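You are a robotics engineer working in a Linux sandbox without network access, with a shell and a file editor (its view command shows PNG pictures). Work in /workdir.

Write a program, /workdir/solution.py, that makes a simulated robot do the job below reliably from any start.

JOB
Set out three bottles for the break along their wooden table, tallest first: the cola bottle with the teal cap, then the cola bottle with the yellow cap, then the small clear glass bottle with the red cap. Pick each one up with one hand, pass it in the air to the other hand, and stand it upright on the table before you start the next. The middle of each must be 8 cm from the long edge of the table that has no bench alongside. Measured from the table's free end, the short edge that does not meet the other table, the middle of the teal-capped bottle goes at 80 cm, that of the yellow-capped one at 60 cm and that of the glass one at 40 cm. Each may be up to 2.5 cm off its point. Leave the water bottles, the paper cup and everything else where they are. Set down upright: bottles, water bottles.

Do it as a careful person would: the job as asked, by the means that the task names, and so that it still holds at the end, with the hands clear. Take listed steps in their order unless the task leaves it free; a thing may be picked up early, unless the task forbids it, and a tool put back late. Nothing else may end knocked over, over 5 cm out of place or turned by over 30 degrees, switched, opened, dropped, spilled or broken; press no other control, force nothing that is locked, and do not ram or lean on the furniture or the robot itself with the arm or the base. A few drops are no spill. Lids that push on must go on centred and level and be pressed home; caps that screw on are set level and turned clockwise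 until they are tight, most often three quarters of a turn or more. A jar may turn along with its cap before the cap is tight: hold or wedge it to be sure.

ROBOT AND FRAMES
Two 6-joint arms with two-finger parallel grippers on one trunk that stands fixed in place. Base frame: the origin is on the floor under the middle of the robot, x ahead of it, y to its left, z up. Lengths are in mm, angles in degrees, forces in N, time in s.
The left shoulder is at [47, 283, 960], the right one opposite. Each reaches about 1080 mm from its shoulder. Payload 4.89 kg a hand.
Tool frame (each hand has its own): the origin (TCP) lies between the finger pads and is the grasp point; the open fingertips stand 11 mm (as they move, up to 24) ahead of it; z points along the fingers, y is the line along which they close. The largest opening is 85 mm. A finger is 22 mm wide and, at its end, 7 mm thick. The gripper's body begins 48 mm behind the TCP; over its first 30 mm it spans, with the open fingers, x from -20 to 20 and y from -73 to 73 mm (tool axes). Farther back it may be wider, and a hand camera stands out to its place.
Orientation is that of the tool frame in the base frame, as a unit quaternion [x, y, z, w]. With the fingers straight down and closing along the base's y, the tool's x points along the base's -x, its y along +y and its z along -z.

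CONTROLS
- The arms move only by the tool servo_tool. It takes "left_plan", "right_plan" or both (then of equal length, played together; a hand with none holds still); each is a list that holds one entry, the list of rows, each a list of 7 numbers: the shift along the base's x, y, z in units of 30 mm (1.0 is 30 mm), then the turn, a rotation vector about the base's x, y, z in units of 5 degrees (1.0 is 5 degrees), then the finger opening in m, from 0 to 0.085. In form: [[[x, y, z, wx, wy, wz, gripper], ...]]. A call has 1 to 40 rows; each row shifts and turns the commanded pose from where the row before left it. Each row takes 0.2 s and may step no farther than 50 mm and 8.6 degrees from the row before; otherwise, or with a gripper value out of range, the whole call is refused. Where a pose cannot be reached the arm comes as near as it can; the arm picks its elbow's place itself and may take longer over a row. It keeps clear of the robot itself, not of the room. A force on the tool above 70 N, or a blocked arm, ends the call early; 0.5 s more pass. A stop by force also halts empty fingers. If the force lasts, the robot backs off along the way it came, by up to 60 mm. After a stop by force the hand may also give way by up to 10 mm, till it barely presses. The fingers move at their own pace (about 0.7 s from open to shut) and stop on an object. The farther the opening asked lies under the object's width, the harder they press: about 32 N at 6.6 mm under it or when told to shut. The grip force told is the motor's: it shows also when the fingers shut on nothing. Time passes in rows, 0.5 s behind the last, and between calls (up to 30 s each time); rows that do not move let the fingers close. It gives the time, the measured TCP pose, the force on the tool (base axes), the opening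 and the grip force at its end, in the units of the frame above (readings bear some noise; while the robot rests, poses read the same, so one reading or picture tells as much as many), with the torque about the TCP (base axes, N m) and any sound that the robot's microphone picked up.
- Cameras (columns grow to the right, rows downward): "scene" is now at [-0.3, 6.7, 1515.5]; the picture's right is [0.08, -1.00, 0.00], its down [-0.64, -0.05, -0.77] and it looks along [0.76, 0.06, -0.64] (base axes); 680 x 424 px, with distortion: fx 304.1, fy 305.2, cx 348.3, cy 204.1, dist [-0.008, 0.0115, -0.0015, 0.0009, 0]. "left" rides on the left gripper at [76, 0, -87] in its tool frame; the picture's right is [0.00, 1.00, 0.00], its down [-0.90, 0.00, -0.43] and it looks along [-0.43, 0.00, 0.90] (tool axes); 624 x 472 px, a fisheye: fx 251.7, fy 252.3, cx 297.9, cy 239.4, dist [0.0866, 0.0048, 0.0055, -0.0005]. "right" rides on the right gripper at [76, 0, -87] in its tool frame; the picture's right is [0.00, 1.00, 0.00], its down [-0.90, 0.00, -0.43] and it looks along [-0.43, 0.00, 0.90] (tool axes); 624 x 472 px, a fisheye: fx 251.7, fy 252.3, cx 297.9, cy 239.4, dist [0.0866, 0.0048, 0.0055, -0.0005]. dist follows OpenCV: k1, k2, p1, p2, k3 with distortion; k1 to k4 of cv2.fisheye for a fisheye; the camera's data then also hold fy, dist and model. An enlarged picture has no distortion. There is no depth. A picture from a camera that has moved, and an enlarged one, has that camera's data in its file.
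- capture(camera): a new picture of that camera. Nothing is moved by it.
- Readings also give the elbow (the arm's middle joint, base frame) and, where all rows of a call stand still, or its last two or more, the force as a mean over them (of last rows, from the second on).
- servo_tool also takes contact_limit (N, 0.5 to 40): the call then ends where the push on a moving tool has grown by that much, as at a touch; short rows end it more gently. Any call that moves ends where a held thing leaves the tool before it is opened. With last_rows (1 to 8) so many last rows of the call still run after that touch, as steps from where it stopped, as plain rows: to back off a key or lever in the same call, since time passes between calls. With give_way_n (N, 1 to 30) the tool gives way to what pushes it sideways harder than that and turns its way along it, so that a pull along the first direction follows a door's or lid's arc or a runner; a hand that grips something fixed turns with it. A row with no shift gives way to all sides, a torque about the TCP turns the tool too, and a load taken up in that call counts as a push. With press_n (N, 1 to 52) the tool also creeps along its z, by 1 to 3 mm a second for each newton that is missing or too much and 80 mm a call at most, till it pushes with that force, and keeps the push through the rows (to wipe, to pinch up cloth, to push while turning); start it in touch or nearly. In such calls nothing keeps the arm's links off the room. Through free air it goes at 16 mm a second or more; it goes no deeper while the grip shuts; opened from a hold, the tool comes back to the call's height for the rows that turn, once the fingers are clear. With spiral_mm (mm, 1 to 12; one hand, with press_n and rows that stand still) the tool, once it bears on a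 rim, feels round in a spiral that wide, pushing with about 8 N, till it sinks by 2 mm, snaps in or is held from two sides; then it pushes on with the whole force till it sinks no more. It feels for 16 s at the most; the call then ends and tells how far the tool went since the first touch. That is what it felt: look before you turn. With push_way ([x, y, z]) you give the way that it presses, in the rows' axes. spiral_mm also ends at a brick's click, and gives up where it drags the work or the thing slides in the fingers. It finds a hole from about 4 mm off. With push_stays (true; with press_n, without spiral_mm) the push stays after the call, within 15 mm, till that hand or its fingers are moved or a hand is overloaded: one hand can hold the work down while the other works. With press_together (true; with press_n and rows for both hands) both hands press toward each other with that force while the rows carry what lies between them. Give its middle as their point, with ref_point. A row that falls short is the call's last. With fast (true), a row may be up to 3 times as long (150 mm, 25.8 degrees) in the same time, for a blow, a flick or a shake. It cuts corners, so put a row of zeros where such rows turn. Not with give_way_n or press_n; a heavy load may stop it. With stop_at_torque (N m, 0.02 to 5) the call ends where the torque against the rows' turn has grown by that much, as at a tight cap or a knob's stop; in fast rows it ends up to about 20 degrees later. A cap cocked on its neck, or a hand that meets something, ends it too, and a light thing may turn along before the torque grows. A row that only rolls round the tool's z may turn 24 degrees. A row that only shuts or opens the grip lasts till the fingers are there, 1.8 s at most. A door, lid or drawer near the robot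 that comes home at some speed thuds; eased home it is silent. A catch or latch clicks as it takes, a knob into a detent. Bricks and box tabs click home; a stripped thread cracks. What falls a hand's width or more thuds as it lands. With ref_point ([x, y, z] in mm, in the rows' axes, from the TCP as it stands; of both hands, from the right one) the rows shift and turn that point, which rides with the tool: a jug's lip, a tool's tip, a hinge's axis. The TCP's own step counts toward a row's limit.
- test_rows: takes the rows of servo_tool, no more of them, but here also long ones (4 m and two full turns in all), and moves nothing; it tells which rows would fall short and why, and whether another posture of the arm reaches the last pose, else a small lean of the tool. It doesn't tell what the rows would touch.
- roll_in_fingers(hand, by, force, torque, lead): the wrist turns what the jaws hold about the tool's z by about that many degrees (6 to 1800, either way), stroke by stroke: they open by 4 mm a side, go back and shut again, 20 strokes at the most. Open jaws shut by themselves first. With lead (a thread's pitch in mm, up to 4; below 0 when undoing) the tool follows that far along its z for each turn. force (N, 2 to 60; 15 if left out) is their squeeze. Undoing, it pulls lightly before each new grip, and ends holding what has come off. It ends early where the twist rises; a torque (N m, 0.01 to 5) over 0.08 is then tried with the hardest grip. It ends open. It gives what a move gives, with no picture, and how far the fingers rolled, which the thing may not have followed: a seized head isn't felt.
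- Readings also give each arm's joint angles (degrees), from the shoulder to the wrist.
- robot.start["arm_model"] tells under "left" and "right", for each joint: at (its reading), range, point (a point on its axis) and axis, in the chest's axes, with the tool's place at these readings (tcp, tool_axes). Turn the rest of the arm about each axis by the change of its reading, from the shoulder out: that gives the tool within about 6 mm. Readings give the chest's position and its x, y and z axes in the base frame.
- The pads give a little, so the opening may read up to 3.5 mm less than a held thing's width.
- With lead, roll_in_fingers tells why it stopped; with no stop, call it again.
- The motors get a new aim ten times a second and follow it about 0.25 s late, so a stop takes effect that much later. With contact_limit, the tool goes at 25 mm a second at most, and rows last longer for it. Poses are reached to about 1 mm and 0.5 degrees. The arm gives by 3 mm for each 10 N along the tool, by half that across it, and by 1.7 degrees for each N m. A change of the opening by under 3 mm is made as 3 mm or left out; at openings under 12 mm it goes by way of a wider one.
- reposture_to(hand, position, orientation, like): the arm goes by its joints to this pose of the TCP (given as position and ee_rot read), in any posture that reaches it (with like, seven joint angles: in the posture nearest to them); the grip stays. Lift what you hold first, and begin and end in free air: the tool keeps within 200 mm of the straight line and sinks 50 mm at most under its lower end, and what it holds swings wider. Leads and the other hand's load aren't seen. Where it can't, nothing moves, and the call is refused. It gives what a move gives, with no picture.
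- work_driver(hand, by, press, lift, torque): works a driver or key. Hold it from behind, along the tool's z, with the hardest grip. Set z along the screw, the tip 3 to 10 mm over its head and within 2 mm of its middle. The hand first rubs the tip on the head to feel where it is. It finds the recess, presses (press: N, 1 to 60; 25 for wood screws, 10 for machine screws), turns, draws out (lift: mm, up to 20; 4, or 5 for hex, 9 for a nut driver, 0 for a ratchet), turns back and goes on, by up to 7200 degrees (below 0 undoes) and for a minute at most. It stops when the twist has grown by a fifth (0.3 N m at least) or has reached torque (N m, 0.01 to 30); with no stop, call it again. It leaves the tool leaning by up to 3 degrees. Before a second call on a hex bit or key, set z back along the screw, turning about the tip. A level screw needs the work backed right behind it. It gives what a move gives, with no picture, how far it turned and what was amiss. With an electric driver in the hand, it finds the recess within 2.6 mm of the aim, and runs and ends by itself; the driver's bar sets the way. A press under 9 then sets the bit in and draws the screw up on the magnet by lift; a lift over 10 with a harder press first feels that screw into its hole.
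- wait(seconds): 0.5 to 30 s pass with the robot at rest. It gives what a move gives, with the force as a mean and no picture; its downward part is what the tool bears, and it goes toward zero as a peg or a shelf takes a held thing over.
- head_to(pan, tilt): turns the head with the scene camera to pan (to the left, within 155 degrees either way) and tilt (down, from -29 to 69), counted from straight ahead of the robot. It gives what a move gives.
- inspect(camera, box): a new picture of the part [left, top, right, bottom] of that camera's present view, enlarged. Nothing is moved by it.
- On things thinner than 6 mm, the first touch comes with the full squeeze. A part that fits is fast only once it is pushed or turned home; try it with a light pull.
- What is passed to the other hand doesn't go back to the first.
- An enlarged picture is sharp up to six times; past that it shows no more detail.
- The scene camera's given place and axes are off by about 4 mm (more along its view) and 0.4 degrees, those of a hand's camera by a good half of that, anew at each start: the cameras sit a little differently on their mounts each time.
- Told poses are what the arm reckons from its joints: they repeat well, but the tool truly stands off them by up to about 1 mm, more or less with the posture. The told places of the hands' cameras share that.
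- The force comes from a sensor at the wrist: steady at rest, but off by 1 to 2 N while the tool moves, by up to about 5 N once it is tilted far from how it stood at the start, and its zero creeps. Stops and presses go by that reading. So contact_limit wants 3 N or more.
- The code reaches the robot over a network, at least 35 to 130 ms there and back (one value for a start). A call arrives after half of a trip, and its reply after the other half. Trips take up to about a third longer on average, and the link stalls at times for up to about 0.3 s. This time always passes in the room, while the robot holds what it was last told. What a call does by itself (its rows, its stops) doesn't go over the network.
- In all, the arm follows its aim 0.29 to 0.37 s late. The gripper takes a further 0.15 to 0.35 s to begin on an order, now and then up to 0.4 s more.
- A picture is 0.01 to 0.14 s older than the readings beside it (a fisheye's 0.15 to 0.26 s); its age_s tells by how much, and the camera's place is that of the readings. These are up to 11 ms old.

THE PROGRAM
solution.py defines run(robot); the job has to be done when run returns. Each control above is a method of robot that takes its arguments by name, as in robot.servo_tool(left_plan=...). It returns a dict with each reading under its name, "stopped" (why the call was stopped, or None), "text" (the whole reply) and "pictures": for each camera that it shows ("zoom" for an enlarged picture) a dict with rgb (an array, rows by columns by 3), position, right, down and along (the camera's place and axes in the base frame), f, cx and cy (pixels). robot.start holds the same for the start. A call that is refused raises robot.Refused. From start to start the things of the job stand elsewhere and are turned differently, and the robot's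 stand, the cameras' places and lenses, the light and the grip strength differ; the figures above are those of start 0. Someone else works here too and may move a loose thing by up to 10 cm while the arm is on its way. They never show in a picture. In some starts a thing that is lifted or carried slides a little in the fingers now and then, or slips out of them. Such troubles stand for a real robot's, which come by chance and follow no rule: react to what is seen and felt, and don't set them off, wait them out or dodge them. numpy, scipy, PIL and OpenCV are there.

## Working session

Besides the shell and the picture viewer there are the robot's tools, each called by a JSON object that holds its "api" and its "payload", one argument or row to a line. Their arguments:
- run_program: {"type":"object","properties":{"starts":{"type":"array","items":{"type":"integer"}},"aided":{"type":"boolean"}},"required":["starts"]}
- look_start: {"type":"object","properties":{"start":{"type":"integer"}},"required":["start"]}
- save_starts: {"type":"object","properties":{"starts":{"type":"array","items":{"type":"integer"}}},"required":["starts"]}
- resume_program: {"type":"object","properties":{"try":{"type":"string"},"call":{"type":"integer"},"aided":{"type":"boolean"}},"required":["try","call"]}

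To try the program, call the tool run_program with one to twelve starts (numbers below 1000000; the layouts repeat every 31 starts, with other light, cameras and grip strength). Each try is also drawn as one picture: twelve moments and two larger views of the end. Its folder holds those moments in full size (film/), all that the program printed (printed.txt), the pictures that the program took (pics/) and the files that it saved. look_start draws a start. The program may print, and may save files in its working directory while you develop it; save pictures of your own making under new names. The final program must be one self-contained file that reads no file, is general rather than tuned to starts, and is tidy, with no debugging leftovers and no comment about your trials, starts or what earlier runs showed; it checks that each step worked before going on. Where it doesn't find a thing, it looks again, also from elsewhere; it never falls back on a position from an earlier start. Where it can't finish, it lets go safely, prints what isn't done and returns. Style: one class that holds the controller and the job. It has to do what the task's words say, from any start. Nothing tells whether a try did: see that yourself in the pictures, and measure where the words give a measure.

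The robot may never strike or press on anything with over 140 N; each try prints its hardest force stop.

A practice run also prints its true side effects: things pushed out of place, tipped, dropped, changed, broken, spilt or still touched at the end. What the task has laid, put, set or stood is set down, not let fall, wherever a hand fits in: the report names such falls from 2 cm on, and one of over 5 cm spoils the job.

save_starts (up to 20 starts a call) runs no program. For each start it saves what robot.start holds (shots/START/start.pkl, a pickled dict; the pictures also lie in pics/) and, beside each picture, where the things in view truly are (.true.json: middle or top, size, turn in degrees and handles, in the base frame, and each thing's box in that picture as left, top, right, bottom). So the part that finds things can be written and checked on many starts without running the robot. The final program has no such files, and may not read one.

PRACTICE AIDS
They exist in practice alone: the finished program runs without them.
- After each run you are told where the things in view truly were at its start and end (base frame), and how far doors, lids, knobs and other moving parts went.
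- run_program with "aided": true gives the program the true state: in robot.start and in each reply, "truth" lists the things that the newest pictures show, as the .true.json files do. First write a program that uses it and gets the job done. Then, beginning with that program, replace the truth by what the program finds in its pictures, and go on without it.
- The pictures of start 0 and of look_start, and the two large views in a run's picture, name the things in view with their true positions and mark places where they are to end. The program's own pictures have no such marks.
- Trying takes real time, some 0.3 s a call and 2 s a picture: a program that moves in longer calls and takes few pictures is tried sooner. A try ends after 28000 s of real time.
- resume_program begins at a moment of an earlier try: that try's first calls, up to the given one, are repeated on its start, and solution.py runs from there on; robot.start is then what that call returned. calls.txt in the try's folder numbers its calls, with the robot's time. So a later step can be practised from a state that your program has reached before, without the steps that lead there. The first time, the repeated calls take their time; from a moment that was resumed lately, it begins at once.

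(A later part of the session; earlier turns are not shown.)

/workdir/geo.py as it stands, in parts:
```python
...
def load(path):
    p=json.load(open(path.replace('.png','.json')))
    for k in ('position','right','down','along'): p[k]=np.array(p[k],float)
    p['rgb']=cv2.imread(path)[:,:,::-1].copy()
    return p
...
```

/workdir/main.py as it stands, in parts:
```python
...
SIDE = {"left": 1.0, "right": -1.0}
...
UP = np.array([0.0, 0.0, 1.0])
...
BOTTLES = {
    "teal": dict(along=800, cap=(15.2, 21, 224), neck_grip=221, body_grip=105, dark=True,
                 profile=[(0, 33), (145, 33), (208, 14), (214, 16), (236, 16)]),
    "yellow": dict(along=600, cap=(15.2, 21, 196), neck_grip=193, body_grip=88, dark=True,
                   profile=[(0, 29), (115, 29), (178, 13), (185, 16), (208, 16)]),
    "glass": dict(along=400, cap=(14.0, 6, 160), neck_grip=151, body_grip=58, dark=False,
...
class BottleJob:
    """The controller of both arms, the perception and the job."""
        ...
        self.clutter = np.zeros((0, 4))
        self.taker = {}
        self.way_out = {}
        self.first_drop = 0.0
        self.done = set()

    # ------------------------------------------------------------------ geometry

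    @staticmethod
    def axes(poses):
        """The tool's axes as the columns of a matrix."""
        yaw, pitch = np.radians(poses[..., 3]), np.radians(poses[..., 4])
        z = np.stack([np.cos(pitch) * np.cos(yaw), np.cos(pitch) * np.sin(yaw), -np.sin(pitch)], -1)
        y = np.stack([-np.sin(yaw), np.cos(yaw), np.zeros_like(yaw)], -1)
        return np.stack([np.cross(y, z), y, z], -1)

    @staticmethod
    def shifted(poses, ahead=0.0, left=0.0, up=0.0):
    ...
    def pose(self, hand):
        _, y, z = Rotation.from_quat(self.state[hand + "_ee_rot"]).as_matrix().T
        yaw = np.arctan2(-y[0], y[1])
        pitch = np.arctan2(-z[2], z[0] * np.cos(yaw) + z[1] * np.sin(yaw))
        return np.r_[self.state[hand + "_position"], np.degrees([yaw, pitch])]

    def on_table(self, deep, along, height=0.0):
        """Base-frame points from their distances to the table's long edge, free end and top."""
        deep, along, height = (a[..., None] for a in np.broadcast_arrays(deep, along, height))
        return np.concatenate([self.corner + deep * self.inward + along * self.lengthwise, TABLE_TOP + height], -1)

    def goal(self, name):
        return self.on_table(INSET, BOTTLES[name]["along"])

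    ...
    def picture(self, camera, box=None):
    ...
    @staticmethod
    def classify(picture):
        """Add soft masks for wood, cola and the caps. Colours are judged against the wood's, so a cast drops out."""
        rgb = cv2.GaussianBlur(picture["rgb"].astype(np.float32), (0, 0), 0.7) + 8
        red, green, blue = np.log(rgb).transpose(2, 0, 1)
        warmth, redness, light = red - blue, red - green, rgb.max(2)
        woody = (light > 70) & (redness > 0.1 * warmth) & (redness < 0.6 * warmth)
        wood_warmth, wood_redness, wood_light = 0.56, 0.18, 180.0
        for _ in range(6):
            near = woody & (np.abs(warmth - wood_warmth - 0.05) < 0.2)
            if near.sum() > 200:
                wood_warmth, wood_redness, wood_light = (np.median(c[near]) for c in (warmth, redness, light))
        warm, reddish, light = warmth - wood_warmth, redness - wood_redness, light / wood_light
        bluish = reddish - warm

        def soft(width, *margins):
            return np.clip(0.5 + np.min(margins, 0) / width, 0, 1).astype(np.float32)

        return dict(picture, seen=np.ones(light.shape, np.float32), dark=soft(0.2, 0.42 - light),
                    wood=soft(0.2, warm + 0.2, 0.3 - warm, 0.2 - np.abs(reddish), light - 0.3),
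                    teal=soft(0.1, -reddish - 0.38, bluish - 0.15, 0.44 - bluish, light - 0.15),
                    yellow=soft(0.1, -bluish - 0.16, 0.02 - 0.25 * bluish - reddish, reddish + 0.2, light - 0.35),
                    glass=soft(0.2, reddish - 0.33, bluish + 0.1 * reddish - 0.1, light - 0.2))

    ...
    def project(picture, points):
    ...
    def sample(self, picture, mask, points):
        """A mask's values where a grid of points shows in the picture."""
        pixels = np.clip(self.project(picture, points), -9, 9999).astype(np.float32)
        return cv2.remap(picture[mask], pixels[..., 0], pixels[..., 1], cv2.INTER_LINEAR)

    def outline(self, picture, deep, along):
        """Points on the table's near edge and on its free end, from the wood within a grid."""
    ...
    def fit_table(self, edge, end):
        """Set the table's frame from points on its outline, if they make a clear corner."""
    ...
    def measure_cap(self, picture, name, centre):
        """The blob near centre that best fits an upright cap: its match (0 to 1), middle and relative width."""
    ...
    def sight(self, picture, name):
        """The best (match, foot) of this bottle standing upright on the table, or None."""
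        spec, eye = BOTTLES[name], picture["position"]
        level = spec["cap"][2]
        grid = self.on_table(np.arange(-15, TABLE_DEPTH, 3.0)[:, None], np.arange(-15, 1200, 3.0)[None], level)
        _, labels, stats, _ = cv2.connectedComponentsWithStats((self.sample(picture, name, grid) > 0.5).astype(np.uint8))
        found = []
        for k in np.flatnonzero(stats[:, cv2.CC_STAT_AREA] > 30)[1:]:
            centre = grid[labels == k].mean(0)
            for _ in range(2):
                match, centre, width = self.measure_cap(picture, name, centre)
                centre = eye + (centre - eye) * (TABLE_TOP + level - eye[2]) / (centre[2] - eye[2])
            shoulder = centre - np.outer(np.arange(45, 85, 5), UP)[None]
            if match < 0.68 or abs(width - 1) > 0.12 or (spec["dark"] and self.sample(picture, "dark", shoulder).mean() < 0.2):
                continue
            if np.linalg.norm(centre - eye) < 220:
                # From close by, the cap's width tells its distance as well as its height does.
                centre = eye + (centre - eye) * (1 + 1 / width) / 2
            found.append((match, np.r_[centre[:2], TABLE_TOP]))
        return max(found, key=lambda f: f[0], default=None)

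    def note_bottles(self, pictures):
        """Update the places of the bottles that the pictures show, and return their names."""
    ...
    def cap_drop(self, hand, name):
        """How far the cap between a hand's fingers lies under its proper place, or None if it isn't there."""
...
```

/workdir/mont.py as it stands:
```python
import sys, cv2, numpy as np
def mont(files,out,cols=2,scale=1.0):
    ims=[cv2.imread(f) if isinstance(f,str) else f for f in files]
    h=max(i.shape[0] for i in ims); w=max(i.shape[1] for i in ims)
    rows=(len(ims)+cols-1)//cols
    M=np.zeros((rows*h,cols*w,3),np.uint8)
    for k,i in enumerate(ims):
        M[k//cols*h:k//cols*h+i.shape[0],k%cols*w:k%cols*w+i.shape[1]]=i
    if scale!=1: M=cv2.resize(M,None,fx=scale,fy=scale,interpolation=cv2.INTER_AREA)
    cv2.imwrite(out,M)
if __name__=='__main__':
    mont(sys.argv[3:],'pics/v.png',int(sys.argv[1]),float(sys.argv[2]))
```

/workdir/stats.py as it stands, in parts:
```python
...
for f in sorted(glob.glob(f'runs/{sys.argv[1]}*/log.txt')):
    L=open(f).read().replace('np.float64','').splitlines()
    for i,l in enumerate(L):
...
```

```bash
cd /workdir && python3 stats.py 012; grep -B6 -A3 "lower<let_go" runs/012_start50/log.txt | sed -e 's/np.float64//g' | cut -c1-170; head -24 runs/012_start47/log.txt | cut -c1-150; cat > dbg.py <<'E'
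import pickle,numpy as np,cv2,glob,sys
from main import *
from mont import mont
def masks(pic):
    c=BottleJob.classify(pic); im=pic['rgb'][...,::-1].copy(); m=np.zeros_like(im)
    m[c['wood']>.5]=(60,90,110); m[c['dark']>.5]=(90,0,90); m[c['teal']>.5]=(255,255,0); m[c['yellow']>.5]=(0,255,255); m[c['glass']>.5]=(0,0,255)
    return im,m
if __name__=='__main__':
    ims=[]
    for f in sys.argv[1:]:
        ims+=masks(pickle.load(open(f,'rb'))['pic'])
    mont(ims,'pics/v.png',2,1.0)
E
python3 dbg.py runs/012_start47/shot_012* runs/012_start47/shot_008*
```

```text
runs/012_start47/log.txt hover none
runs/012_start47/log.txt hover none
runs/012_start47/log.txt hover none
runs/012_start47/log.txt hover none
runs/012_start47/log.txt hover none
runs/012_start47/log.txt hover none
runs/012_start50/log.txt cap_drop (('left', 'glass'), (19.4), (20.1))
capdrop teal 55 [-5.6  -3.62 -1.3   0.46  2.2 ]
capdrop yellow 55 [-5.8  -2.6  -0.8   1.12  3.1 ]
capdrop glass 57 [-3.8  -2.02  0.4   1.86  3.5 ]
sight ('glass', False) 53 [0.79 0.93 0.95] [-7.  1.  5.] [-7.  0.  5.]
sight ('glass', True) 12 [0.9  0.94 0.95] [-6.  -0.5  2. ] [-2. -0.  3.]
sight ('teal', False) 67 [0.92 0.96 0.97] [-2.  3. 12.] [-7. -2.  5.]
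sight ('teal', True) 11 [0.9  0.95 0.96] [-3.  0.  2.] [-3. -1.  3.]
sight ('yellow', False) 81 [0.85 0.91 0.97] [-7.  2.  8.] [-7.  0.  5.]
sight ('yellow', True) 11 [0.76 0.94 0.97] [-5. -2.  2.] [-2.  0.  3.]
pass [18, 18, 18, 18, 24, 25, 25, 28, 28, 28, 28, 28, 29, 29, 29]
pick [41, 41, 43, 45, 46, 54, 56, 56, 56, 56, 56, 56, 58, 62, 68]
route [23, 23, 28, 28, 30, 30, 30, 31, 31, 31, 32, 32, 33, 33, 34]
       sight ('glass', (0.94, [-2.0, 3.0]))
 67  144.5 pick_up<_run_code        l [924, 456, 911, 3, 30] w85.0 F-0.9 | t 860,-182,0 t0 y 860,19,0 t0 g 926,453,0 t0  
       cap_drop (('left', 'glass'), (1.2), (0.4))
 69  146.8 set_jaws<pick_up         l [924, 456, 912, 3, 30] w29.9 F1.4 | t 860,-182,0 t0 y 860,19,0 t0 g 926,455,0 t1  
 70  149.1 pick_up<_run_code        l [924, 456, 965, 3, 30] w29.9 F-4.9 | t 860,-182,0 t0 y 860,19,0 t0 g 926,456,33 t0  
       cap_drop (('left', 'glass'), (19.4), (20.1))
 72  152.2 lower<let_go             l [924, 456, 932, 3, 30] w29.9 F-3.5 | t 860,-182,0 t0 y 860,19,0 t0 g 926,456,0 t0 stopped in row 12 (left hand): the force on the to
 73  154.2 set_jaws<release         l [924, 456, 932, 3, 30] w37.1 F-1.2 | t 860,-182,0 t0 y 860,19,0 t0 g 926,455,0 t0  
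 74  156.3 set_jaws<release         l [924, 456, 932, 3, 30] w85.3 F-1.1 | t 860,-182,0 t0 y 860,19,0 t0 g 926,455,0 t0  
 75  158.4 release<let_go           l [909, 455, 1036, 3, 30] w85.3 F-1.6 | t 860,-182,0 t0 y 860,19,0 t0 g 926,455,0 t0  
  1    3.3 _run_code<_run_module_as_main l [600, 600, 1090, 0, 35] w85.2 F1.6 r [601, -600, 1090, 0, 35] w85.2 F-2.2 | t 931,216,0 t0 y 989,331,0 t0 g
  4    7.9 find_table<_run_code     l [755, 474, 1080, 0, 75] w85.2 F0.2 r [750, -147, 1080, 0, 75] w85.2 F-0.6 | t 931,216,0 t0 y 989,331,0 t0 g 940,
  7   11.4 find_table<_run_code     l [601, 600, 1090, 0, 35] w85.2 F0.9 r [600, -600, 1090, 0, 35] w85.2 F-2.2 | t 931,216,0 t0 y 989,331,0 t0 g 940,
       find_table (array([783.7, 618. ]), array([ 1.   , -0.006]))
       sight ('teal', (0.96, [3.0, -2.0]))
       sight ('teal', (0.95, [3.0, -2.0]))
       sight ('yellow', (0.96, [2.0, -3.0]))
       sight ('yellow', None)
       sight ('glass', (0.93, [4.0, -3.0]))
       sight ('glass', None)
       note_clutter 80
       plan_pick (('left', 'teal'), [934.0, 214.0, 981.0, -13.0, 30.0], 56)
       plan_pass (('left', 'teal'), ([859.0, -182.0, 1036.0, -77.0, 30.0], [859.0, -182.0, 920.0, 1.0, 20.0]), 31)
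       plan_pick (('right', 'teal'), [934.0, 214.0, 981.0, 36.0, 20.0], 28)
       plan_pass (('right', 'teal'), ([859.0, -182.0, 1036.0, -3.0, 20.0], [859.0, -182.0, 920.0, -85.0, 20.0]), 30)
       plan_pick (('left', 'teal'), [934.0, 214.0, 981.0, -13.0, 30.0], 56)
       route ('left', 1, 78)
 11   16.7 travel<pick_up           l [920, 218, 1086, -13, 30] w85.2 F1.8 | t 931,216,0 t0 y 989,331,0 t0 g 940,441,0 t0  
       sight ('teal', None)
       route ('left', 1, 78)
 13   21.2 travel<rest              l [599, 600, 1090, 0, 35] w85.2 F1.8 | t 931,216,0 t0 y 989,331,0 t0 g 940,441,0 t0  
       sight ('teal', (0.96, [3.0, -2.0]))
       sight ('teal', (0.96, [3.0, -2.0]))
       sight ('yellow', (0.96, [2.0, -3.0]))
```

View /workdir/pics/v.png

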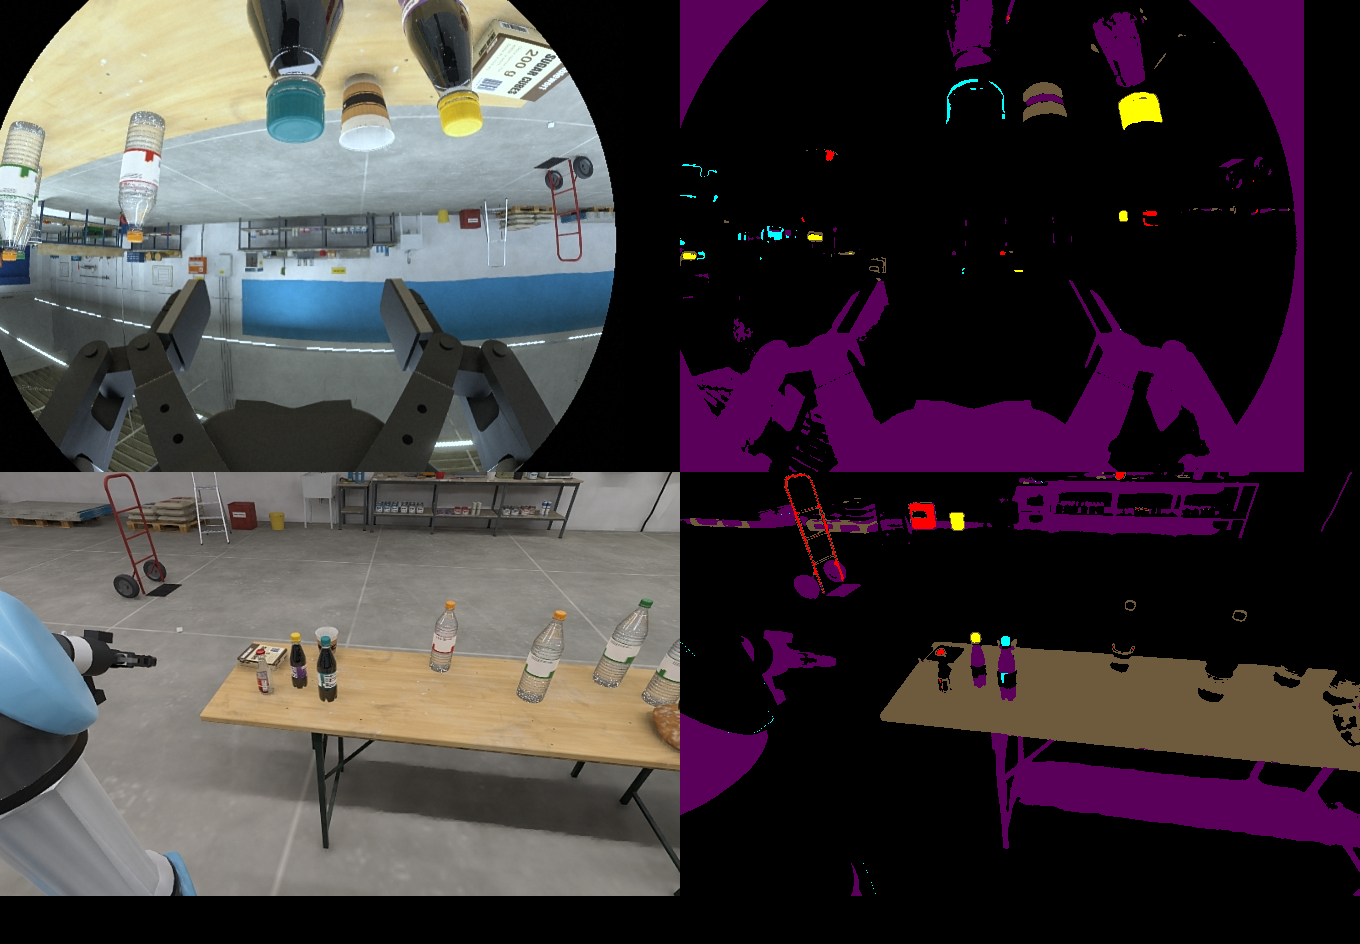

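```bash
cd /workdir && cat > data.py <<'E'
import pickle,glob,numpy as np,cv2,re,os
from main import *
H={'teal':236,'yellow':208,'glass':165}
def shots(pats,tags):
    for pat in pats:
      for run in sorted(glob.glob(f'runs/{pat}')):
        corner=None
        for f in sorted(glob.glob(run+'/shot_*.pkl')):
            tag=f.split('/')[-1][9:-4]
            d=None
            if corner is None or tag in tags:
                d=pickle.load(open(f,'rb'))
                for t in d.get('truth') or []:
                    if 'table' in t['name'] and corner is None: corner=np.array([t['top'][0]-250,t['top'][1]+1100.])
            if tag in tags and d.get('truth'):
                d['T']={min(H,key=lambda n:abs(H[n]-max(t['size']))):t for t in d['truth'] if 'soda' in t['name']}
                d['corner']=corner; d['file']=f; d['tag']=tag
                p=d['pic']; d['kind']=tag if p.get('model')=='fisheye' else 'scene' if 'dist' in p else 'zoom'
                yield d
def job(d):
    j=BottleJob.__new__(BottleJob); j.state=d.get('state'); j.corner=d['corner']; j.inward=np.array([1.,0]); j.lengthwise=np.array([0,-1.]); j.feet={}
    return j
E
cat > col.py <<'E'
from data import *
rows=[]
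for d in shots(['009*','010*','011*','012*'],('pick_up','look','cap_drop','find_table')):
    p=d['pic']; j=job(d); rgb=p['rgb'].astype(np.float32)
    def med(pts):
        u=j.project(p,pts.reshape(-1,3)); ok=(u[:,0]>0)&(u[:,1]>0)&(u[:,0]<rgb.shape[1]-1)&(u[:,1]<rgb.shape[0]-1)
        if ok.sum()<3: return [np.nan]*3
        u=u[ok].astype(int); return np.median(rgb[u[:,1],u[:,0]],0)
    wood=med(j.on_table(np.arange(20,480,10.)[:,None],np.arange(20,1200,10.)[None]))
    s=rgb[::4,::4].reshape(-1,3); s=s[(s.min(1)>50)&(s.max(1)<215)]
    l=np.log(s+8); c=np.c_[l[:,0]-l[:,1],l[:,2]-l[:,1]]; m=np.zeros(2)
    for rad in (.25,.15,.1,.1):
        near=np.abs(c-m).max(1)<rad
        if near.sum()>20: m=np.median(c[near],0)
    caps={}
    for n,t in d['T'].items():
        if t['tilt']>5: continue
        c0=np.r_[t['centre'][:2],t['foot_top_z'][0]+BOTTLES[n]['cap'][2]+1]; ray=c0-p['position']; dist=np.linalg.norm(ray)
        if p.get('model')=='fisheye' and dist>230: continue
        if d['kind'] in('scene','find_table'): continue
        fl=ray*[1,1,0]/np.hypot(*ray[:2]); a=np.cross(UP,fl)
        hs=np.linspace(-1,1,5)*(2 if n=='glass' else 6)
        caps[n]=med(c0-fl*12+hs[:,None,None]*UP+np.linspace(-8,8,7)[:,None]*a)
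    rows.append(dict(file=d['file'],kind=d['kind'],wood=np.array(wood),grey=m,greyfrac=near.mean(),caps=caps))
pickle.dump(rows,open('col.pkl','wb'))
E
time python3 col.py; cat > col2.py <<'E'
import pickle,numpy as np,cv2
rows=pickle.load(open('col.pkl','rb'))
def ch(c): l=np.log(np.array(c)+8); return np.array([l[0]-l[1],l[2]-l[1]])
col={'teal':(160,140,0),'yellow':(0,190,220),'glass':(0,0,255)}
ims=[]
for mode in ('raw','grey','wood'):
    im=np.full((600,520,3),255,np.uint8)
    P=lambda c:(int(290+c[0]*150),int(200-c[1]*150))
    for g in np.arange(-3,3,.5):
        cv2.line(im,P((g,-3)),P((g,3)),(220,)*3 if g else (0,0,0)); cv2.line(im,P((-3,g)),P((3,g)),(220,)*3 if g else (0,0,0))
    for r in rows:
        if np.isnan(r['wood']).any(): continue
        ref={'raw':0,'grey':r['grey'],'wood':ch(r['wood'])}[mode]
        cv2.circle(im,P(ch(r['wood'])-ref),1,(40,80,130),-1); cv2.circle(im,P(r['grey']-ref),1,(120,120,120),-1)
        for n,c in r['caps'].items():
            if not np.isnan(c).any(): cv2.circle(im,P(ch(c)-ref),1 if r['kind']!='pick_up' else 3,col[n],-1 if r['kind']!='pick_up' else 1)
    cv2.putText(im,mode,(10,20),0,.6,(0,0,0)); ims.append(im)
cv2.imwrite('pics/v.png',np.hstack(ims))
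np.set_printoptions(precision=2,suppress=True)
for k in ('scene','zoom','find_table','pick_up','cap_drop'):
    R=[r for r in rows if r['kind']==k]
    print(k,len(R),'wood',*np.nanpercentile([r['wood'] for r in R],[0,50,100],axis=0),'greyfrac',np.percentile([r['greyfrac'] for r in R],[0,50]))
E
python3 col2.py
```

```text
scene 131 wood [156. 130.  87.] [177. 148.  96.] [212. 174. 116.] greyfrac [0.8  0.81]
zoom 212 wood [153. 128.  85.] [177.5 147.   97. ] [216. 177. 118.] greyfrac [0.43 0.6 ]
find_table 50 wood [176. 140.  93.] [205.25 169.5  116.  ] [254. 244. 171.] greyfrac [0.58 0.75]
pick_up 81 wood [140. 111.  74.] [200. 167. 112.] [252. 230. 182.] greyfrac [0.56 0.72]
cap_drop 365 wood [40. 37. 31.] [190. 157. 110.] [253. 227. 169.] greyfrac [0.43 0.69]
real	0m6.769s
user	0m6.201s
sys	0m0.352s
```

View /workdir/pics/v.png

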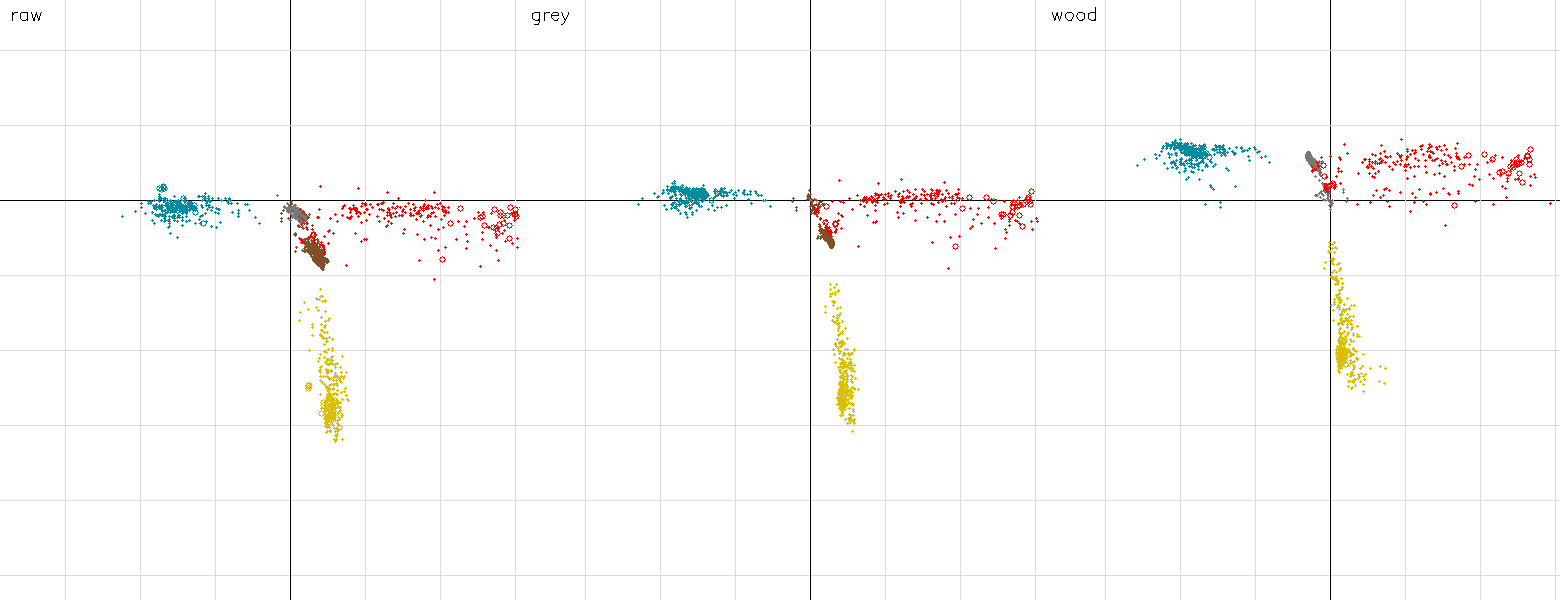

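```bash
cd /workdir && cp main.py main_v1.py && python3 - <<'E'
s=open('main.py').read()
a=s.index('    def classify(picture):'); b=s.index('    @staticmethod\n    def project')
new='''    def classify(picture):
        """Add soft masks for wood, cola and the caps. Colours are judged against the room's grey, so a cast drops out."""
        rgb = cv2.GaussianBlur(picture["rgb"].astype(np.float32), (0, 0), 0.7) + 8
        tint, light = np.log(rgb[..., ::2] / rgb[..., 1:2]), rgb.max(2)
        middling, grey = tint[(rgb.min(2) > 45) & (light < 235)][::7], np.zeros(2)
        for spread in (0.25, 0.15, 0.1, 0.1):
            near = np.abs(middling - grey).max(1) < spread
            if near.sum() > 50:
                grey = np.median(middling[near], 0)
        red, blue = (tint - grey).transpose(2, 0, 1)
        light = light / np.percentile(light, 92)

        def soft(width, *margins):
            return np.clip(0.5 + np.min(margins, 0) / width, 0, 1).astype(np.float32)

        return dict(picture, seen=np.ones(light.shape, np.float32), dark=soft(0.2, 0.42 - light),
                    wood=soft(0.1, red - blue - 0.2, 0.75 - red + blue, 0.35 - red, -blue - 0.1, red + 0.1, light - 0.3),
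                    teal=soft(0.1, -red - 0.25, blue + 0.17, 0.18 - blue, light - 0.12),
                    yellow=soft(0.1, -blue - 0.45, 0.08 - 0.25 * blue - red, red + 0.1, light - 0.25),
                    glass=soft(0.2, red - 0.42, blue + 0.1 * red + 0.19, light - 0.15))

'''
open('main.py','w').write(s[:a]+new+s[b:])
E
cat > seeall.py <<'E'
from data import *
import collections,sys
from multiprocessing import Pool
AUG={'none':(1,(1,1,1),0,0),'bright':(1.25,(1,1,1),0,0),'dark':(0.65,(1,1,1),0,3),'warm':(1,(1.08,1,.9),0,0),'cool':(1,(.92,1,1.1),0,0),'blur':(1,(1,1,1),1.0,4)}
def aug(p,a):
    g,c,b,n=AUG[a]; im=p['rgb'].astype(np.float32)*g*np.float32(c)
    if b: im=cv2.GaussianBlur(im,(0,0),b*(1 if 'dist' in p else 2))
    if n: im=im+np.random.default_rng(0).normal(size=im.shape)*n
    return dict(p,rgb=np.clip(im,0,255).astype(np.uint8))
def one(args):
    run,a=args; out=[]; ft=[]; zoom=[]; first=None
    for d in shots([run],('pick_up','look','cap_drop','find_table')):
        j=job(d); T=d['T']
        if d['kind']=='scene' and d['tag']=='look': zoom=[]; continue
        p=j.classify(aug(d['pic'],a))
        if d['tag']=='find_table':
            ft.append(p)
            if len(ft)==3:
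                j.corner=np.zeros(2); ok=j.fit_table(*j.outline(ft[0],np.arange(400,1600,4.),np.arange(-1400,700,4.)))
                marks=np.array([0,0,250]),np.array([0,800,0]); rough=j.on_table(*marks)
                e,n=j.outline(ft[1],np.arange(-80,260,2.),np.arange(-100,450,2.)); m,_=j.outline(ft[2],np.arange(-80,120,2.),np.arange(550,1050,2.))
                ok=ok and j.fit_table(np.vstack([e,m]),n)
                t=job(d); out.append(('table',d['file'],[1,*max((j.goal(k)-t.goal(k) for k in BOTTLES),key=np.linalg.norm)[:2]] if ok else None))
                eye=ft[0]['position']; fix=Rotation.align_vectors(t.on_table(*marks)-eye,rough-eye)[0]
        elif d['kind']=='zoom':
            p.update({k:fix.apply(p[k]) for k in('right','down','along')}); zoom.append(p)
            if len(zoom)==2:
                seen=j.note_bottles(zoom)
                for n,t in T.items():
                    if t['tilt']<5: out.append(('zoom '+n,d['file'],[max(f[0] for f in (j.sight(z,n) for z in zoom) if f),*(j.feet[n][:2]-t['centre'][:2])] if n in seen else None))
                    elif n in seen: out.append(('FALSE '+n,d['file'],None))
        else:
            hand=min(SIDE,key=lambda h:np.linalg.norm(np.array(d['state'][h+'_position'])-p['position']))
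            n=min(T,key=lambda n:np.linalg.norm(np.array(T[n]['centre'][:2])-j.pose(hand)[:2]))
            if d['tag']=='pick_up':
                f=j.sight(p,n); out.append(('hover '+n,d['file'],f and [f[0],*(f[1][:2]-T[n]['centre'][:2])]))
            else:
                j.picture=lambda h:p; r=j.cap_drop(hand,n); tr=j.pose(hand)[2]-BOTTLES[n]['neck_grip']-T[n]['foot_top_z'][0]
                if r is not None and j.state[hand+'_width']>80: first=r-tr
                out.append(('drop '+n,d['file'],None if r is None else [0,r-tr,r-tr-(first or 0)]))
    return out
if __name__=='__main__':
    runs=[os.path.basename(r) for r in sorted(glob.glob('runs/*')) if os.path.basename(r)[:3]>=sys.argv[1]]
    np.set_printoptions(precision=2,suppress=True,linewidth=200); cv2.setNumThreads(1)
    for a in sys.argv[2:]:
        with Pool(os.cpu_count()) as P: R=sum(P.map(one,[(r,a) for r in runs]),[])
        print('==',a); G=collections.defaultdict(list)
        for k,f,v in R: G[k].append((f,v))
        for k,L in sorted(G.items()):
            v=np.array([x for _,x in L if x is not None]); miss=[f[5:-4] for f,x in L if x is None]
            big=[f[5:-4] for f,x in L if x is not None and np.hypot(*x[1:])>(15 if 'zoom' in k else 12)]
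            if a=='none' or miss or big or (v[:,0].min()<.75 and k[0] in 'hz'): print(f'{k:13s}',len(L),*(np.percentile(v,[0,50,100],axis=0).T if len(v) else ()),*(('MISS',len(miss),miss[:3]) if miss else ()),*(('BIG',len(big),big[:3]) if big else ()))
E
nproc; time python3 seeall.py 009 none bright dark warm cool blur
```

```text
2
== none
drop glass    125 [0. 0. 0.] [-3.78  0.3   4.23] [-2.27 -0.89  0.01] MISS 4 ['010_start13/shot_075_cap_drop', '010_start32/shot_075_cap_drop', '012_start44/shot_075_cap_drop']
drop teal     120 [0. 0. 0.] [-5.61 -1.53  2.32] [-1.45 -0.05  0.6 ]
drop yellow   120 [0. 0. 0.] [-5.77 -0.97  3.22] [-2.05 -0.23  1.24] MISS 7 ['010_start13/shot_048_cap_drop', '010_start20/shot_048_cap_drop', '010_start32/shot_048_cap_drop']
hover glass   27 [0.87 0.94 0.95] [-7.26 -1.26  5.34] [-2.3  -0.22  3.05]
hover teal    30 [0.89 0.95 0.96] [-3.99 -0.24  6.15] [-3.71 -0.41  3.65]
hover yellow  24 [0.75 0.95 0.97] [-5.88 -1.92  4.2 ] [-2.53  0.27  3.64]
table         25 [1. 1. 1.] [-2.73  1.4   4.72] [-6.75 -2.54  1.51]
zoom glass    106 [0.78 0.93 0.96] [-2.43  1.2   5.62] [-4.06  0.16  3.54]
zoom teal     106 [0.9  0.95 0.97] [-2.05  4.5   9.53] [-6.71 -1.32  5.6 ]
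zoom yellow   106 [0.84 0.94 0.97] [-4.21  2.17  7.75] [-4.83 -0.11  3.98]
== bright
drop glass    125 [0. 0. 0.] [-3.77  0.31  4.37] [-2.31 -1.02  0.  ] MISS 4 ['010_start13/shot_075_cap_drop', '010_start32/shot_075_cap_drop', '012_start44/shot_075_cap_drop']
drop yellow   120 [0. 0. 0.] [-5.78 -1.01  3.23] [-2.05 -0.22  1.21] MISS 7 ['010_start13/shot_048_cap_drop', '010_start20/shot_048_cap_drop', '010_start32/shot_048_cap_drop']
hover yellow  24 [0.75 0.95 0.97] [-5.9  -1.75  4.14] [-2.55  0.28  3.47] MISS 1 ['010_start35/shot_039_pick_up']
table         25 [1. 1. 1.] [-2.83  1.4   4.56] [-6.72 -1.94  1.53] MISS 1 ['010_start35/shot_006_find_table']
== dark
drop glass    125 [0. 0. 0.] [-3.82  0.25  4.21] [-2.41 -0.83  0.  ] MISS 4 ['010_start13/shot_075_cap_drop', '010_start32/shot_075_cap_drop', '012_start44/shot_075_cap_drop']
drop yellow   120 [0. 0. 0.] [-5.87 -1.06  3.18] [-2.17 -0.23  1.18] MISS 7 ['010_start13/shot_048_cap_drop', '010_start20/shot_048_cap_drop', '010_start32/shot_048_cap_drop']
hover yellow  24 [0.75 0.95 0.97] [-5.88 -1.71  4.2 ] [-2.58  0.31  3.46]
== warm
drop glass    125 [0. 0. 0.] [-3.78  0.29  4.24] [-2.28 -0.89  0.02] MISS 4 ['010_start13/shot_075_cap_drop', '010_start32/shot_075_cap_drop', '012_start44/shot_075_cap_drop']
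drop yellow   120 [0. 0. 0.] [-5.77 -1.    3.21] [-2.05 -0.23  1.21] MISS 7 ['010_start13/shot_048_cap_drop', '010_start20/shot_048_cap_drop', '010_start32/shot_048_cap_drop']
hover yellow  24 [0.75 0.95 0.97] [-5.88 -1.91  4.2 ] [-2.53  0.26  3.45]
== cool
drop glass    125 [0. 0. 0.] [-3.77  0.3   4.23] [-2.28 -0.89  0.01] MISS 4 ['010_start13/shot_075_cap_drop', '010_start32/shot_075_cap_drop', '012_start44/shot_075_cap_drop']
drop yellow   120 [0. 0. 0.] [-5.78 -1.01  3.23] [-2.03 -0.22  1.12] MISS 7 ['010_start13/shot_048_cap_drop', '010_start20/shot_048_cap_drop', '010_start32/shot_048_cap_drop']
hover yellow  24 [0.75 0.95 0.97] [-5.91 -1.86  4.12] [-2.54  0.13  3.48]
== blur
drop glass    125 [0. 0. 0.] [-3.8   0.29  4.24] [-2.35 -0.98  0.  ] MISS 4 ['010_start13/shot_075_cap_drop', '010_start32/shot_075_cap_drop', '012_start44/shot_075_cap_drop']
drop yellow   120 [0. 0. 0.] [-5.85 -1.04  3.18] [-2.14 -0.24  1.1 ] MISS 7 ['010_start13/shot_048_cap_drop', '010_start20/shot_048_cap_drop', '010_start32/shot_048_cap_drop']
hover yellow  24 [0.75 0.95 0.97] [-5.1  -1.84  4.18] [-2.59  0.15  3.48]
zoom yellow   106 [0.84 0.93 0.96] [-3.08  3.09  8.  ] [-4.42 -0.22  3.58] MISS 25 ['010_start13/shot_064_look', '010_start13/shot_091_look', '010_start14/shot_064_look']
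real	2m32.336s
user	4m43.859s
sys	0m4.725s
```

```bash
cd /workdir && sed -i "s/hand=min(SIDE,key=lambda h:np.linalg.norm(np.array(d\['state'\]\[h+'_position'\])-p\['position'\]))/hand=min(SIDE,key=lambda h:abs(np.linalg.norm(np.array(d['state'][h+'_position'])-p['position'])-115.5)+np.linalg.norm(j.axes(j.pose(h))[:,1]-p['right'])*50)/" seeall.py && cat > dbg2.py <<'E'
from seeall import *
from dbg import masks
from mont import mont
ims=[]
for f,a in (('010_start35/shot_039_pick_up','none'),('010_start35/shot_039_pick_up','bright'),('010_start35/shot_006_find_table','none'),('010_start35/shot_005_find_table','bright'),('010_start13/shot_064_look','blur')):
    d=pickle.load(open(f'runs/{f}.pkl','rb')); ims+=[i[:472,:680] for i in masks(aug(d['pic'],a))]
mont(ims,'pics/v.png',4,0.65)
mc=BottleJob.measure_cap
for a in ('none','blur'):
  W=collections.defaultdict(list)
  for d in shots(['010_start1[3-6]'],('look',)):
    if d['kind']!='zoom': continue
    j=job(d); p=j.classify(aug(d['pic'],a))
    for n,t in d['T'].items():
        m,c,w=j.measure_cap(p,n,np.r_[t['centre'][:2],760+BOTTLES[n]['cap'][2]])
        if m>.5: W[n].append((m,w,j.sample(p,'dark',c-np.outer(np.arange(45,85,5),UP)[None]).mean()))
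  for n,w in W.items(): print(a,n,*np.round(np.percentile(w,[0,50,100],axis=0).T,2))
E
python3 dbg2.py
```

```text
none teal [0.85 0.94 0.97] [0.87 0.97 1.  ] [0.98 1.   1.  ]
none yellow [0.74 0.89 0.96] [0.77 1.06 1.09] [1. 1. 1.]
none glass [0.55 0.91 0.94] [0.62 1.   1.05] [0.   0.   0.02]
blur teal [0.8  0.87 0.95] [0.86 0.94 1.  ] [1. 1. 1.]
blur yellow [0.71 0.85 0.96] [0.77 1.14 1.18] [1. 1. 1.]
blur glass [0.61 0.9  0.95] [0.64 1.   1.04] [0. 0. 0.]
```

View /workdir/pics/v.png

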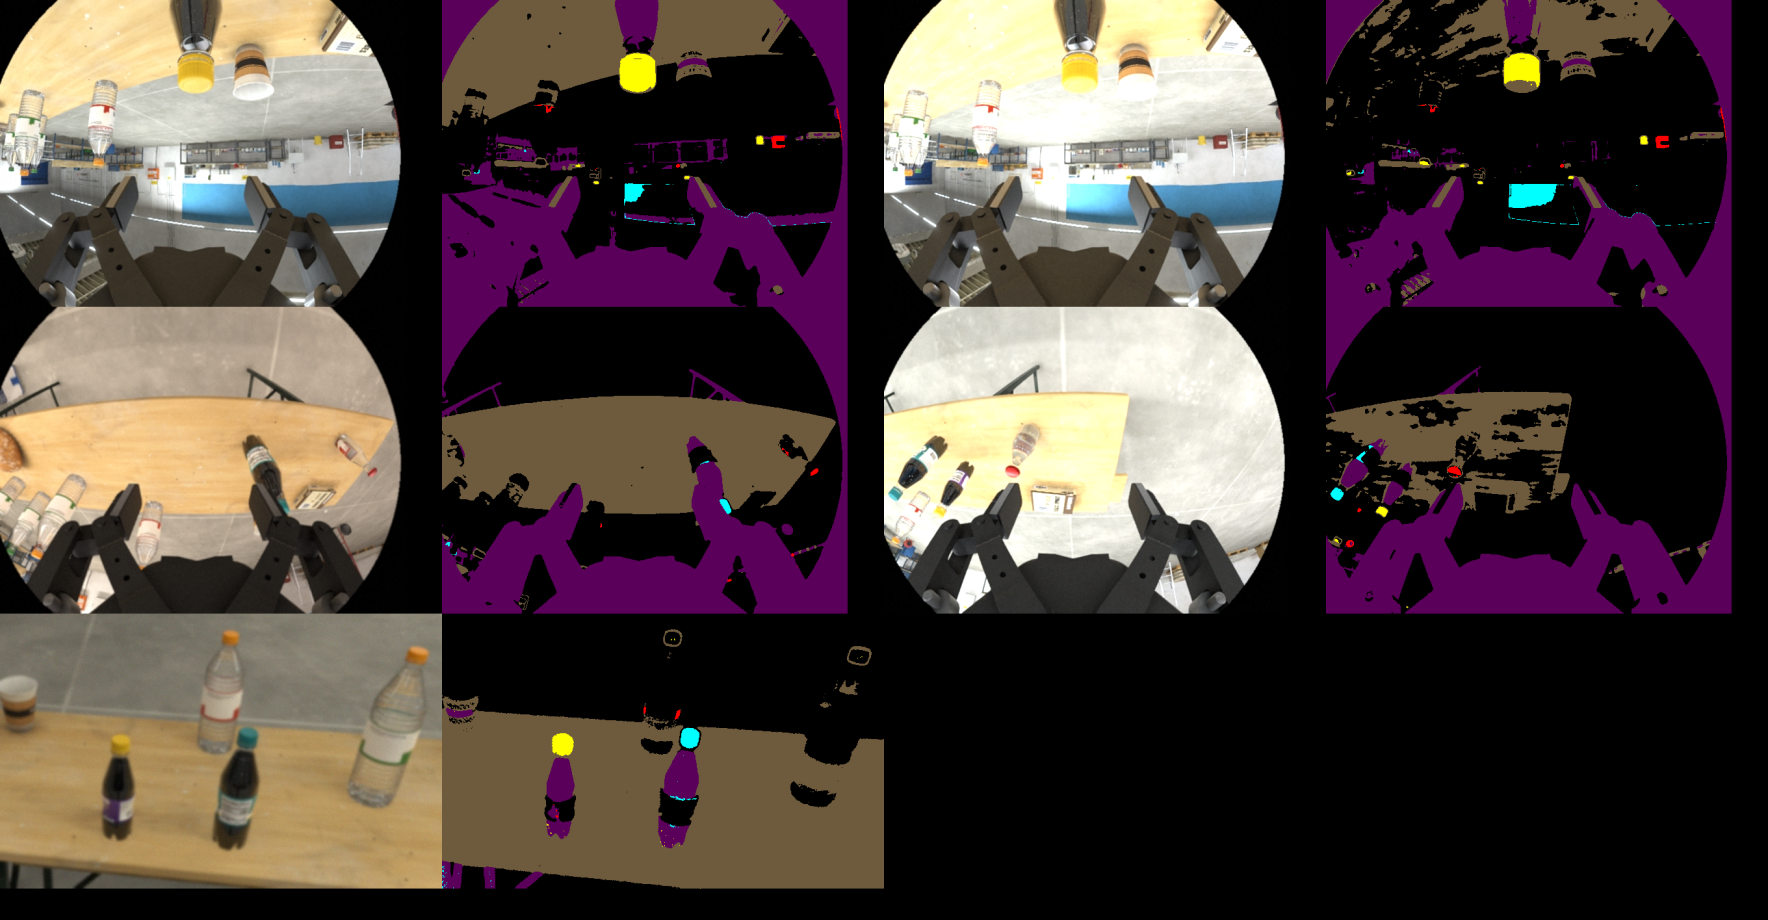

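```bash
cd /workdir && python3 - <<'E'
s=open('main.py').read()
def rep(old,new):
    global s
    assert old in s, old
    s=s.replace(old,new)
rep("""        light = light / np.percentile(light, 92)
""","""        pale = np.interp(light, (240, 260), (0.2, 0.11))
        light = light / np.percentile(light, 92)
""")
rep("wood=soft(0.1, red - blue - 0.2, 0.75 - red + blue, 0.35 - red, -blue - 0.1, red + 0.1, light - 0.3)","wood=soft(0.1, red - blue - pale, 0.75 - red + blue, -blue - 0.1, 0.25 - np.abs(red - 0.1), light - 0.3)")
rep("0.18 - blue, light - 0.12","0.17 - blue, light - 0.12")
rep("""            if match < 0.68 or abs(width - 1) > 0.12 or (spec["dark"] and self.sample(picture, "dark", shoulder).mean() < 0.2):""",
"""            cola = self.sample(picture, "dark", shoulder).mean() > 0.15
            if match < 0.62 or not 0.84 < width < 1.25 or (spec["dark"] and not cola):""")
open('main.py','w').write(s)
E
python3 seeall.py 009 none bright blur | cut -c1-200; cat > moved.py <<'E'
from data import *
import sys
for run in sorted(glob.glob('runs/0*')):
    if os.path.basename(run)[:3]<sys.argv[1] or not os.path.exists(run+'/log.txt'): continue
    last={}; 
    for l in open(run+'/log.txt'):
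        if '|' not in l: continue
        for n,x,y,z in re.findall(r' ([tyg]) (-?\d+),(-?\d+),(-?\d+) t',l.split('|')[1]):
            p=np.array([x,y],float); w=[float(v) for v in re.findall(r' w([\d.]+)',l)]
            if n in last and np.linalg.norm(p-last[n])>8 and min(w)>80: print(run,l[:50],n,last[n],p)
            last[n]=p
E
python3 moved.py 009
```

```text
== none
drop glass    125 [0. 0. 0.] [-3.78  0.3   4.23] [-2.27 -0.89  0.01]
drop teal     120 [0. 0. 0.] [-5.61 -1.53  2.32] [-1.45 -0.05  0.6 ]
drop yellow   120 [0. 0. 0.] [-5.77 -0.97  3.22] [-2.05 -0.21  1.24]
hover glass   27 [0.87 0.94 0.95] [-7.26 -1.26  5.34] [-2.3  -0.22  3.05]
hover teal    30 [0.89 0.95 0.96] [-3.99 -0.24  6.15] [-3.71 -0.41  3.65]
hover yellow  24 [0.75 0.95 0.97] [-5.88 -1.92  4.2 ] [-2.53  0.27  3.64]
table         25 [1. 1. 1.] [-2.73  1.4   4.72] [-6.75 -2.54  1.51]
zoom glass    106 [0.78 0.93 0.96] [-2.43  1.2   5.62] [-4.06  0.16  3.54]
zoom teal     106 [0.9  0.95 0.97] [-2.05  4.5   9.53] [-6.71 -1.32  5.6 ]
zoom yellow   106 [0.84 0.94 0.97] [-4.21  2.17  7.75] [-4.83 -0.11  3.98]
== bright
hover yellow  24 [0.75 0.95 0.97] [-5.9  -1.75  4.14] [-2.55  0.28  3.47] MISS 1 ['010_start35/shot_039_pick_up']
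== blur
hover yellow  24 [0.75 0.95 0.97] [-5.1  -1.84  4.18] [-2.59  0.15  3.48]
runs/011_start40  19   36.8 _faulty<set_jaws         l [859, -233,  t [ 303. -625.] [ 350. -671.]
```

```bash
cd /workdir && cat > dbg3.py <<'E'
from seeall import *
from dbg import masks
from mont import mont
ims=[]
for d in shots(['009*','010*','011*','012*'],('pick_up',)):
    j=job(d); n=min(d['T'],key=lambda n:np.linalg.norm(np.array(d['T'][n]['centre'][:2])-j.pose('left')[:2])); t=d['T'][n]
    for a in ('none','bright'):
        if a=='bright' and 'start35/shot_039' not in d['file']: continue
        p=j.classify(aug(d['pic'],a)); m,c,w=j.measure_cap(p,n,np.r_[t['centre'][:2],760+BOTTLES[n]['cap'][2]])
        dk=j.sample(p,'dark',c-np.outer(np.arange(45,85,5),UP)[None]).mean()
        if m<.88 or a=='bright' or (n!='glass' and dk<.6):
            print(d['file'],a,n,round(m,2),round(w,2),round(dk,2)); ims+=[i[:240,150:470] for i in masks(aug(d['pic'],a))]
mont(ims[:16],'pics/v.png',4,1)
E
python3 dbg3.py
```

```text
runs/010_start35/shot_039_pick_up.pkl bright yellow 0.68 0.97 0.94
runs/012_start42/shot_039_pick_up.pkl none yellow 0.77 1.04 1.0
```

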